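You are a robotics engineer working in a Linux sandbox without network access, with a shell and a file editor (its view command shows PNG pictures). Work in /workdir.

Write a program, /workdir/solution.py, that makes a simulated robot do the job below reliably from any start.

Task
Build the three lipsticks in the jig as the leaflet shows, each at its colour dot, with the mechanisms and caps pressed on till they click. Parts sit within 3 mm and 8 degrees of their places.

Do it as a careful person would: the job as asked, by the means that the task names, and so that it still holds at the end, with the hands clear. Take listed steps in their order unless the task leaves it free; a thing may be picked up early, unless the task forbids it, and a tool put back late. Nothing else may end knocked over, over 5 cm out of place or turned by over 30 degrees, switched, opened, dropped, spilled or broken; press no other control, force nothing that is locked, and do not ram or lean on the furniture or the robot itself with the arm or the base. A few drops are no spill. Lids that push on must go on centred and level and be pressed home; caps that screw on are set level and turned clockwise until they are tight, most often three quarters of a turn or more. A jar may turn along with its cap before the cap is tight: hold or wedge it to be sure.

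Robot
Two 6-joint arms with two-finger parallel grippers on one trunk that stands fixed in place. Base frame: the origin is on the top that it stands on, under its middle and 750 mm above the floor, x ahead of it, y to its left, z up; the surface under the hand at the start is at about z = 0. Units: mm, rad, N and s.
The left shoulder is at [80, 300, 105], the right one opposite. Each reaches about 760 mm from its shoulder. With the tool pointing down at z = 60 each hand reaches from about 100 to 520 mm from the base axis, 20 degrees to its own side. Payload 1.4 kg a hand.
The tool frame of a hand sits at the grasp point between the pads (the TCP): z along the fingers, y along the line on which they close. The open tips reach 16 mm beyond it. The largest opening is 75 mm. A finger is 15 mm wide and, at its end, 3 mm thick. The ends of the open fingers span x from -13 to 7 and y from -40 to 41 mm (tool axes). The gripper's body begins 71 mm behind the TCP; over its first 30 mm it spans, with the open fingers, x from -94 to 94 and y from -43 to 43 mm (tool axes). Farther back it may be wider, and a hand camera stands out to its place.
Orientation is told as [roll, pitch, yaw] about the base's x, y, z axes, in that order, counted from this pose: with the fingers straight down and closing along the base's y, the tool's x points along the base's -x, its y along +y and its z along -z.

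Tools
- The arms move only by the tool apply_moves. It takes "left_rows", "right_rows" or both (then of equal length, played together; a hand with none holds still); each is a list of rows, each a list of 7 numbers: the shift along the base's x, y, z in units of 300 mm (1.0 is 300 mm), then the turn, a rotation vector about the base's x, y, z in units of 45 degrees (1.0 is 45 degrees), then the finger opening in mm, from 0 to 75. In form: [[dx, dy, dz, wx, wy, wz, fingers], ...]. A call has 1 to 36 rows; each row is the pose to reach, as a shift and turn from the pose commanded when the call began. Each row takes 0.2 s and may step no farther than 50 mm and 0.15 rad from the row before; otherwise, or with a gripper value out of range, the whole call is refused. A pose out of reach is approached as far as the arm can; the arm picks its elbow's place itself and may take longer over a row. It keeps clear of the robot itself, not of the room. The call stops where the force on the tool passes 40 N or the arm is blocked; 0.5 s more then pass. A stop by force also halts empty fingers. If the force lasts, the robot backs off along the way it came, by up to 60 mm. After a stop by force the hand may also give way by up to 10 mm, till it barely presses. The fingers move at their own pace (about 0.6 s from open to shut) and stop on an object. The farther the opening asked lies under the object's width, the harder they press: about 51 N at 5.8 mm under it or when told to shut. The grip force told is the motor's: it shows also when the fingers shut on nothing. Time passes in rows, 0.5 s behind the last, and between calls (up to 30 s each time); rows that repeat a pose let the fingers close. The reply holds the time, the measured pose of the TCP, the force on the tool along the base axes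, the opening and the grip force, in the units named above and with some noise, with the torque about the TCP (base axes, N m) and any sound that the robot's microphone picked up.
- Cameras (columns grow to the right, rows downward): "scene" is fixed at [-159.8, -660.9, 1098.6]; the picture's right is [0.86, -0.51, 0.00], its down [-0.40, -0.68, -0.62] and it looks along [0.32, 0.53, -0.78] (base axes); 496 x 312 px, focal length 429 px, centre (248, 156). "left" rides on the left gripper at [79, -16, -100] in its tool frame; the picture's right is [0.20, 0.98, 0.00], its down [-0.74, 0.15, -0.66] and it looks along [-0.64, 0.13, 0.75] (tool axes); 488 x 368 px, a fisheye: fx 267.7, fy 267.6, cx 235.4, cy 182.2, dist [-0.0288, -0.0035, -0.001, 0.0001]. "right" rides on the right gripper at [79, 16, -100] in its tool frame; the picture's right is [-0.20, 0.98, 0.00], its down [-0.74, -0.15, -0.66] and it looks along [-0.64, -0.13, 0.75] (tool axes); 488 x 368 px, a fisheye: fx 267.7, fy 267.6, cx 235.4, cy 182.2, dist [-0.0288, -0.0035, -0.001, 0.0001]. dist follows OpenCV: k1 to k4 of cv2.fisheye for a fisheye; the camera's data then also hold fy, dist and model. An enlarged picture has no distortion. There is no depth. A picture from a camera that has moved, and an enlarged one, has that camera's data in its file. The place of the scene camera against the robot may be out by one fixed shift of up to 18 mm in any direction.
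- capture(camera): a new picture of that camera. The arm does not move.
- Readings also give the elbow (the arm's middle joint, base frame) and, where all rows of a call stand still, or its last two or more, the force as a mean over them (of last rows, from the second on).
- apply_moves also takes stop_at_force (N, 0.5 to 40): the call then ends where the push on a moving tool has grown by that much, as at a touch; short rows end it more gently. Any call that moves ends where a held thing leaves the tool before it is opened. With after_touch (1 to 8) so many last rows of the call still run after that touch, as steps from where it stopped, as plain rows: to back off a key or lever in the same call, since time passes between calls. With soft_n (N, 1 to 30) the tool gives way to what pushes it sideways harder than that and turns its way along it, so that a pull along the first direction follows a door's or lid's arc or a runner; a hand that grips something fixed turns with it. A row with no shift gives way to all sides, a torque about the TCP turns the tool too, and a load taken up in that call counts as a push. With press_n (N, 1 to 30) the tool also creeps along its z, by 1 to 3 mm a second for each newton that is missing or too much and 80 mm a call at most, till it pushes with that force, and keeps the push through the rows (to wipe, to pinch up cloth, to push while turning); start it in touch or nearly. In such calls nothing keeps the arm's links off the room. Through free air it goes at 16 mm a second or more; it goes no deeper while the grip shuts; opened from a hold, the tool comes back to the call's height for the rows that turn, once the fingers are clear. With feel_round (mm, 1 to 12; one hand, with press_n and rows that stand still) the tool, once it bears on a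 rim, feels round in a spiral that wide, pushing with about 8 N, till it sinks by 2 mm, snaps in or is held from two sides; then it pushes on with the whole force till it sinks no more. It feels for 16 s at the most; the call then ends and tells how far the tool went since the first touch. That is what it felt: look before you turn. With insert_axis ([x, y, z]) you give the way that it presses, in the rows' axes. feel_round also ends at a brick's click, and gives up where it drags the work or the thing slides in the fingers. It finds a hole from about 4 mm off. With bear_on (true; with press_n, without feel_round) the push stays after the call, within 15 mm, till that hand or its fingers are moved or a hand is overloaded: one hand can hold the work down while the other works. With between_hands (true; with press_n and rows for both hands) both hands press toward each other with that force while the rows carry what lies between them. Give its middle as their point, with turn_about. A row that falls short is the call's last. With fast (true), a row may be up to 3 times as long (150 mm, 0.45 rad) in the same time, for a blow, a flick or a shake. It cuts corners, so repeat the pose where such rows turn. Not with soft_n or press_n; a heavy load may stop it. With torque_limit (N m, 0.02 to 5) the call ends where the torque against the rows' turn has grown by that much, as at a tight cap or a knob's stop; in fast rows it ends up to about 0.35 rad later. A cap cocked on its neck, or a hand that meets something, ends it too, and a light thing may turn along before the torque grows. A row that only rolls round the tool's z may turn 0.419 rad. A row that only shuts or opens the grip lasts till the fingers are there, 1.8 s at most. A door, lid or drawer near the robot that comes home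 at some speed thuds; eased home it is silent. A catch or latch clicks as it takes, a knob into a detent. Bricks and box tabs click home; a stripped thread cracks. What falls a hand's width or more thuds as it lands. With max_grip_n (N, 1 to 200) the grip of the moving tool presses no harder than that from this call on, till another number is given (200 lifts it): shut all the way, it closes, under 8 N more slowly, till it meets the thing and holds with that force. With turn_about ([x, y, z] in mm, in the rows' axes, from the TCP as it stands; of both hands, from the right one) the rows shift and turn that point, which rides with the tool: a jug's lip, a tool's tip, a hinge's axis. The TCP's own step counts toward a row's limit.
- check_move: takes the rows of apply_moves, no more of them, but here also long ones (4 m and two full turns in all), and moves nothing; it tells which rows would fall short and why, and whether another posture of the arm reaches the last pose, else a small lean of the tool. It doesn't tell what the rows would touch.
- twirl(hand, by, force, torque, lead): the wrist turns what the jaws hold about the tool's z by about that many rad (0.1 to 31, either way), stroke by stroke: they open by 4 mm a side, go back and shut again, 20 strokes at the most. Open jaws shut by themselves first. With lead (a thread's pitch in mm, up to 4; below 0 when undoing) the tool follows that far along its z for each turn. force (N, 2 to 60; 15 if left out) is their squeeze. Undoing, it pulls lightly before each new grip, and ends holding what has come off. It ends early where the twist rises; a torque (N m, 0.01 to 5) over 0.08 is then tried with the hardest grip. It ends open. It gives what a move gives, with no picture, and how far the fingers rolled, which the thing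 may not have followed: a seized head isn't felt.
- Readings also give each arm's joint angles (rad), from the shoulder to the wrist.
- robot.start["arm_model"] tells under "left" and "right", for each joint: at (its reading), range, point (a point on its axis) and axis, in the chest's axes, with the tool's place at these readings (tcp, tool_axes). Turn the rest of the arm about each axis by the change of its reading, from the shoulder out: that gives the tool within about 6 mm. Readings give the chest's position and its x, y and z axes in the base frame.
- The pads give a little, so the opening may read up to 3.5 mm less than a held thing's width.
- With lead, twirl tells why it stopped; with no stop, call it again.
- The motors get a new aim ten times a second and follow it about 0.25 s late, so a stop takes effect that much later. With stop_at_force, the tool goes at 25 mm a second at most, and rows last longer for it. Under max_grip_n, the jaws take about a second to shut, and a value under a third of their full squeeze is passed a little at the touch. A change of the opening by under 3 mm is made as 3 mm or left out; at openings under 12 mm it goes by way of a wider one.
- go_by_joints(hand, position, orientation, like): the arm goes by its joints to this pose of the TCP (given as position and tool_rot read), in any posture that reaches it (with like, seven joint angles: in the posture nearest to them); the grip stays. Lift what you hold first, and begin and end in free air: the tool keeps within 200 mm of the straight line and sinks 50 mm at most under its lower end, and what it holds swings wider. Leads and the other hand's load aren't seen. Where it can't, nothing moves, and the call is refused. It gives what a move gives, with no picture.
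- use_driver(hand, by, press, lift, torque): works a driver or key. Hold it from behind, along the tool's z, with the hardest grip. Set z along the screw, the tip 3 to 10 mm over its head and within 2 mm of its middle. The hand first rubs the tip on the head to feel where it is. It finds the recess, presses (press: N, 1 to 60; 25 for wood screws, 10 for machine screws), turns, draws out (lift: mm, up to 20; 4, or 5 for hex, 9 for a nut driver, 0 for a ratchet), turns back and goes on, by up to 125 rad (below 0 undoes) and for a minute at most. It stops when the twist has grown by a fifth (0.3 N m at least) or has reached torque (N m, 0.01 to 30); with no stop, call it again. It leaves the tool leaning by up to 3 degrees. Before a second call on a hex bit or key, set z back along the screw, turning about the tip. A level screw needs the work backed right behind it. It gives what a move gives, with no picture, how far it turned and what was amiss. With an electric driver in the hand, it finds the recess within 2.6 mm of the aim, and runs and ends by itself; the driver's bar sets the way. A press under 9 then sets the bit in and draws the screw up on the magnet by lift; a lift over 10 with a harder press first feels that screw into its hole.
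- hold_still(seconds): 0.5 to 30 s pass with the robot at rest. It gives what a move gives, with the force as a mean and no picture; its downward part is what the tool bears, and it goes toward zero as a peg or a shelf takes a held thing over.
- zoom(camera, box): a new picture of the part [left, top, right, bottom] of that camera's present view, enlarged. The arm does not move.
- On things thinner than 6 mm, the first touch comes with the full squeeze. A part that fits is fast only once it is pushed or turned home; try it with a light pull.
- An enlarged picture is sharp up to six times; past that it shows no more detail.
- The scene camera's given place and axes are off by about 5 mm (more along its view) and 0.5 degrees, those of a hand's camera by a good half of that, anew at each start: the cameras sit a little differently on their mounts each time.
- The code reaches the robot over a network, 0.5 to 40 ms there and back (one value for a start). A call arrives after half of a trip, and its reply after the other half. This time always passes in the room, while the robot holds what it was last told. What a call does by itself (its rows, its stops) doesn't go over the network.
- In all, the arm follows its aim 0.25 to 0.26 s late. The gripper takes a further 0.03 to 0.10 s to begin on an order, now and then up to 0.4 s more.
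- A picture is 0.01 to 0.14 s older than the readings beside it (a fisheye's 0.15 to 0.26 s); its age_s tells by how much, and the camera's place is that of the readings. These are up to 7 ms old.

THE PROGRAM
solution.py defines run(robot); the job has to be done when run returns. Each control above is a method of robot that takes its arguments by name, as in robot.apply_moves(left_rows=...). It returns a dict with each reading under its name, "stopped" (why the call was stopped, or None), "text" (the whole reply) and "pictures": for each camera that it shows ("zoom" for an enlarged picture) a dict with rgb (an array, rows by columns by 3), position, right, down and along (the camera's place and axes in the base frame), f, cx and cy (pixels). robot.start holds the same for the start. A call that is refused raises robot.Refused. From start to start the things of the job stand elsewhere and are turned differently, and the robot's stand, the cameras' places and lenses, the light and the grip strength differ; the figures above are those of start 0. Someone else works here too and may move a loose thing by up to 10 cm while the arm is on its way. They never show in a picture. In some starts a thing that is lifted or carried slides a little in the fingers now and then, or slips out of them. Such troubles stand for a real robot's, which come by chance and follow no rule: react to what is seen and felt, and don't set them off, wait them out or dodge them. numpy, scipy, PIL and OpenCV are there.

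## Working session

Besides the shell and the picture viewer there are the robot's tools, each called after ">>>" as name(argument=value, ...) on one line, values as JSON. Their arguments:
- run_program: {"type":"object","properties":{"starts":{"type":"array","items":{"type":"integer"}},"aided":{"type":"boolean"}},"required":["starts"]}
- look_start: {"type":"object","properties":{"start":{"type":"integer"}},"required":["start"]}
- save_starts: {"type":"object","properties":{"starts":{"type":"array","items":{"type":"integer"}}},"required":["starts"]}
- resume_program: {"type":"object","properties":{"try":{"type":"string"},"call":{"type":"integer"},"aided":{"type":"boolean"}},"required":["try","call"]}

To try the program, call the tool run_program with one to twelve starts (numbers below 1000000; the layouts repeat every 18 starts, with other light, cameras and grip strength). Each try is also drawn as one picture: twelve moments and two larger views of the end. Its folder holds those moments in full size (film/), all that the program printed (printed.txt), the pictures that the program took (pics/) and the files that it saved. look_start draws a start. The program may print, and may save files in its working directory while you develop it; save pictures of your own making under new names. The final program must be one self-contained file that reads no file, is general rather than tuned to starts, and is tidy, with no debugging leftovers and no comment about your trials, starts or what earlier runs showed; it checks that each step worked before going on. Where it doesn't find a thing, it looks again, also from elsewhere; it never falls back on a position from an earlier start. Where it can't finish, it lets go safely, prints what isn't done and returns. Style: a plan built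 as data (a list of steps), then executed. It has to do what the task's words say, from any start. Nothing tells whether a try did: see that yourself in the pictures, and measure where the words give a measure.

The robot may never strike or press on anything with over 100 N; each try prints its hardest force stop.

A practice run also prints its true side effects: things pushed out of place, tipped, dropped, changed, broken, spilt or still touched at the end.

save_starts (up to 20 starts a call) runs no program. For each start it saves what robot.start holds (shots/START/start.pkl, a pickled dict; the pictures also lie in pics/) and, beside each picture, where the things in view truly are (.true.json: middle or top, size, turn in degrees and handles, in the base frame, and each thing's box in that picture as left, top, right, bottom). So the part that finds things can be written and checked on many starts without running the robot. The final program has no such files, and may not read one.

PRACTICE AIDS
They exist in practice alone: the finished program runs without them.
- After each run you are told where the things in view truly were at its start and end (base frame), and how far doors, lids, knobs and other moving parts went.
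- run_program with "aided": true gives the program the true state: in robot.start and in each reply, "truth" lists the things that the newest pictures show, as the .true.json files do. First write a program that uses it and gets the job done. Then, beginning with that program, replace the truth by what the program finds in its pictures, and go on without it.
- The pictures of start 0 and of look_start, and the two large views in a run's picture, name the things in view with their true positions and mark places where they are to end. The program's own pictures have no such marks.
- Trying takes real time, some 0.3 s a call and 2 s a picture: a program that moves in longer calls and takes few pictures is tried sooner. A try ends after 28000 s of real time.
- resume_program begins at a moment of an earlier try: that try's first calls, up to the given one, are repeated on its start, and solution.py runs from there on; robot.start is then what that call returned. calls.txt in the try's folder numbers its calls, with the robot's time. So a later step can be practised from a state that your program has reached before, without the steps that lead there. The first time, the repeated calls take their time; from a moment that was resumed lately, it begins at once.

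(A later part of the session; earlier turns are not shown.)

View /tmp/ends0.png

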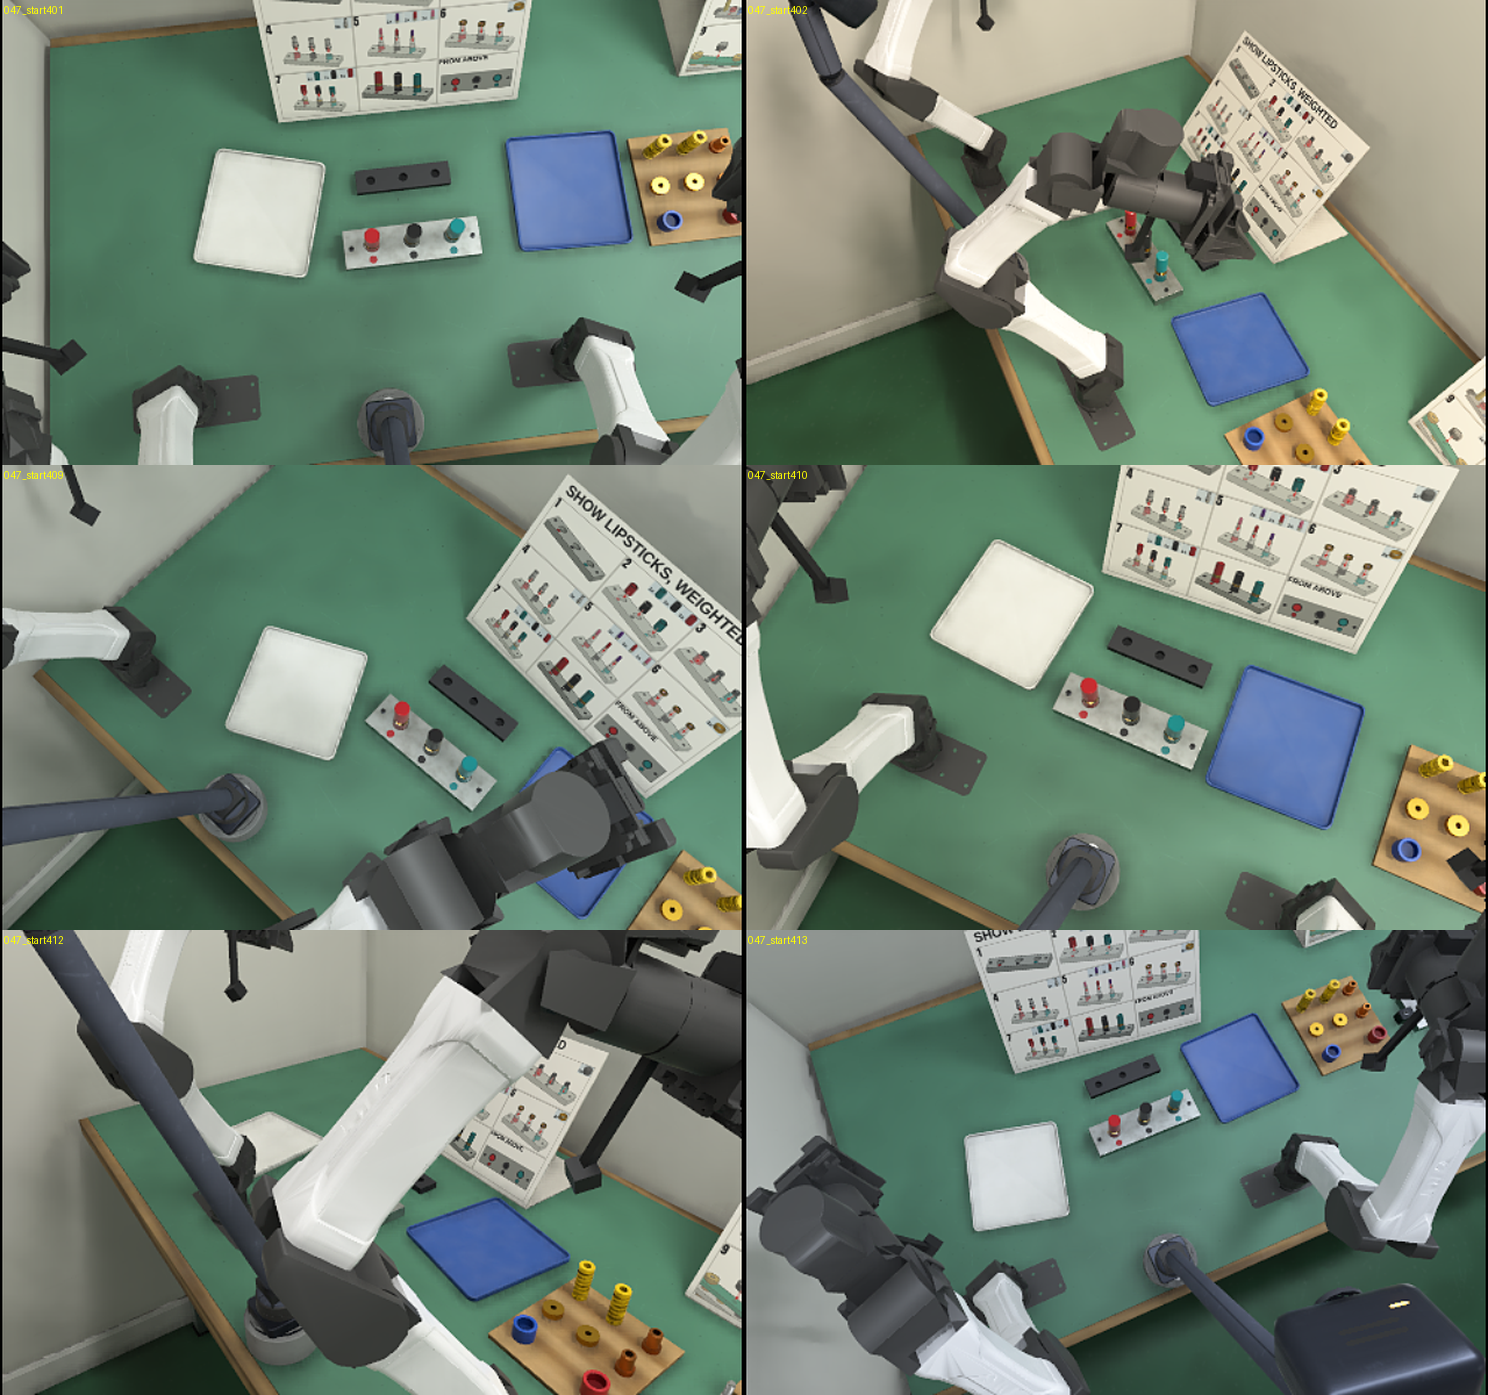

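View /tmp/ends1.png

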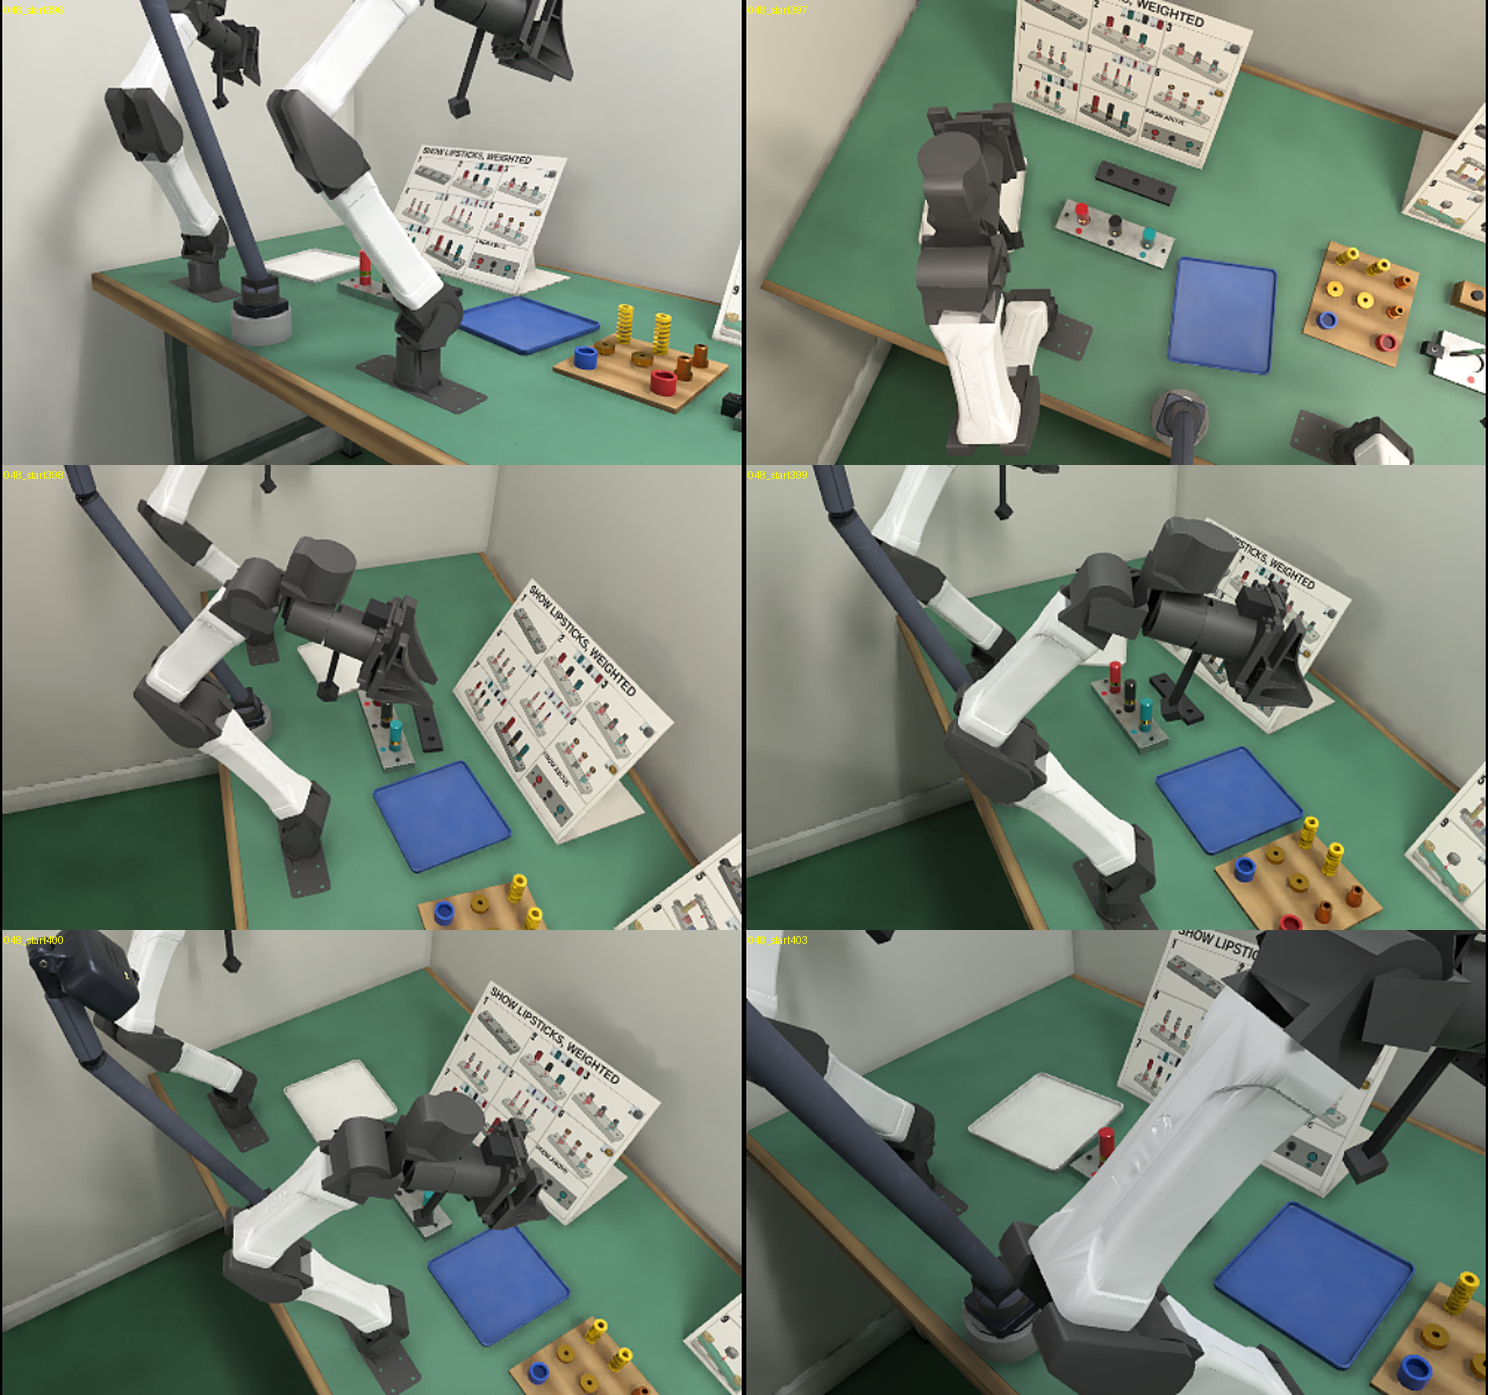

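View /tmp/ends2.png

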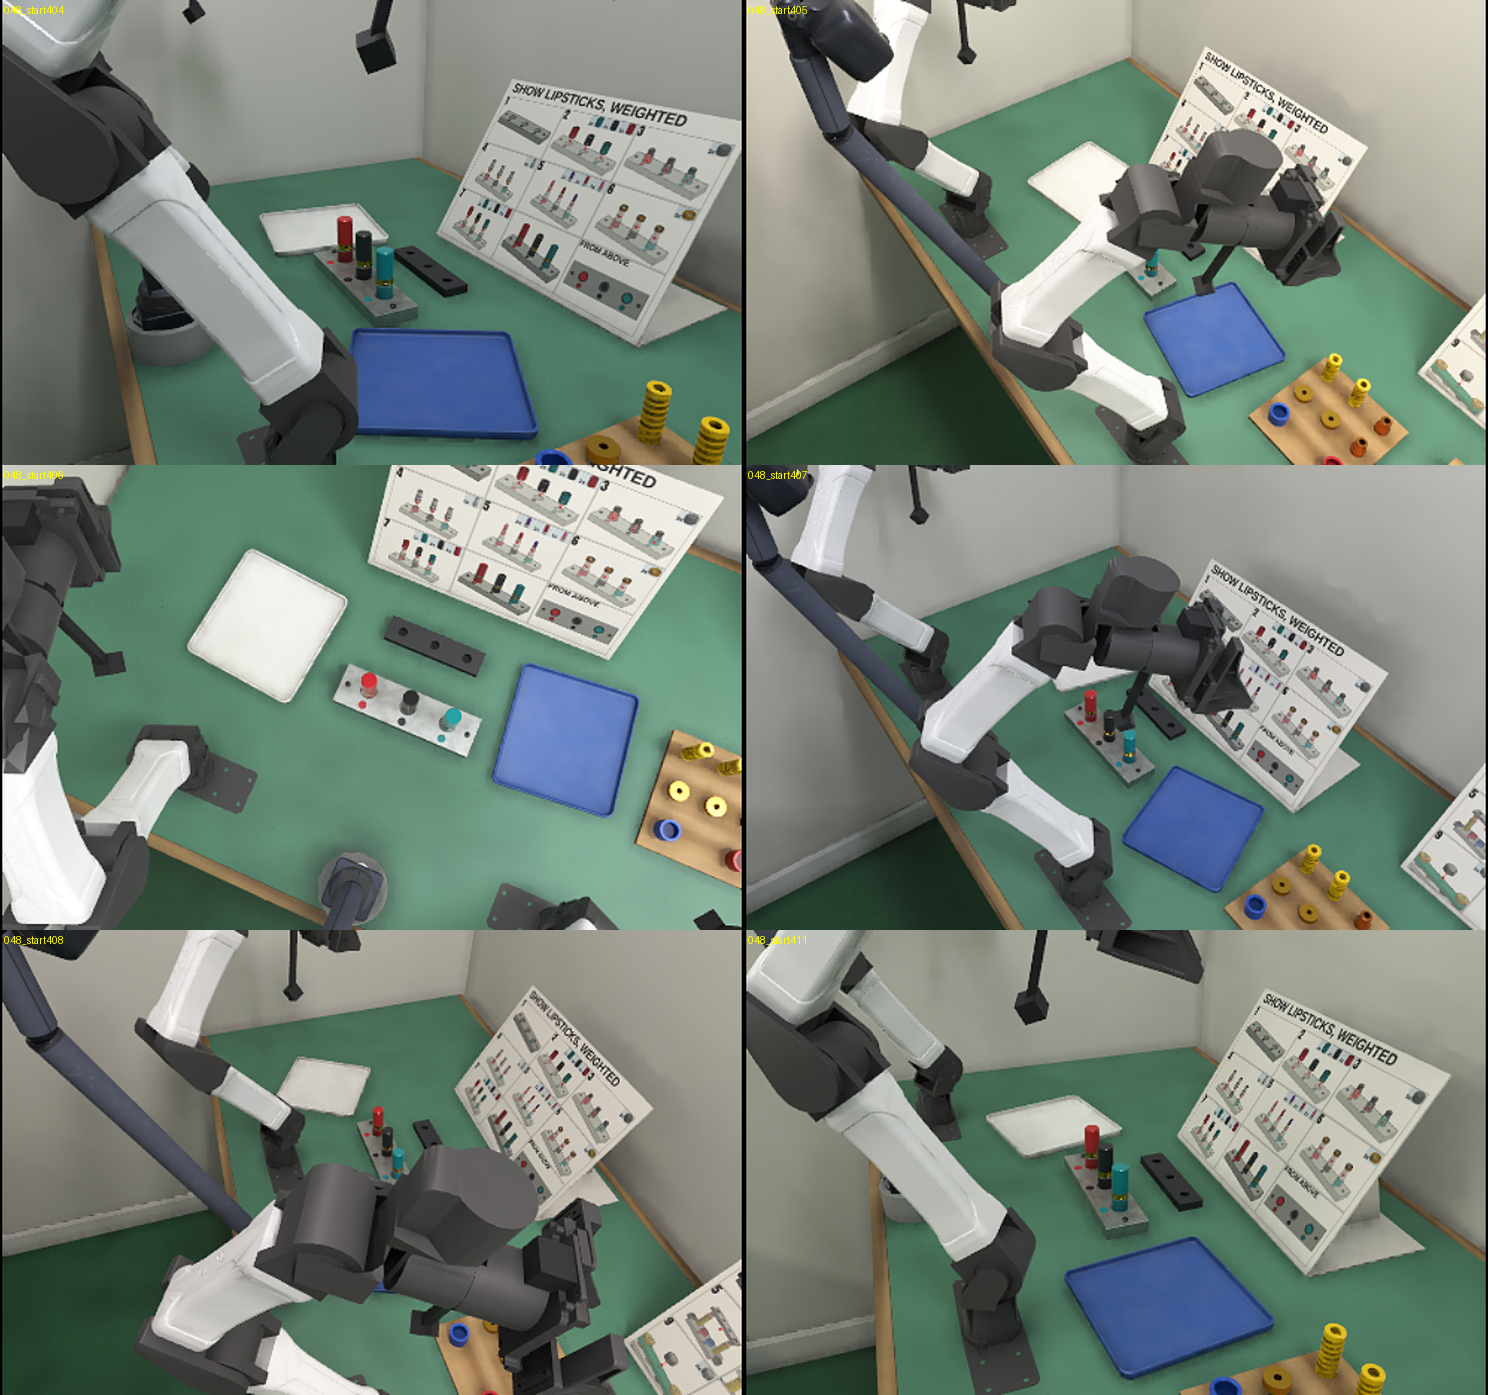

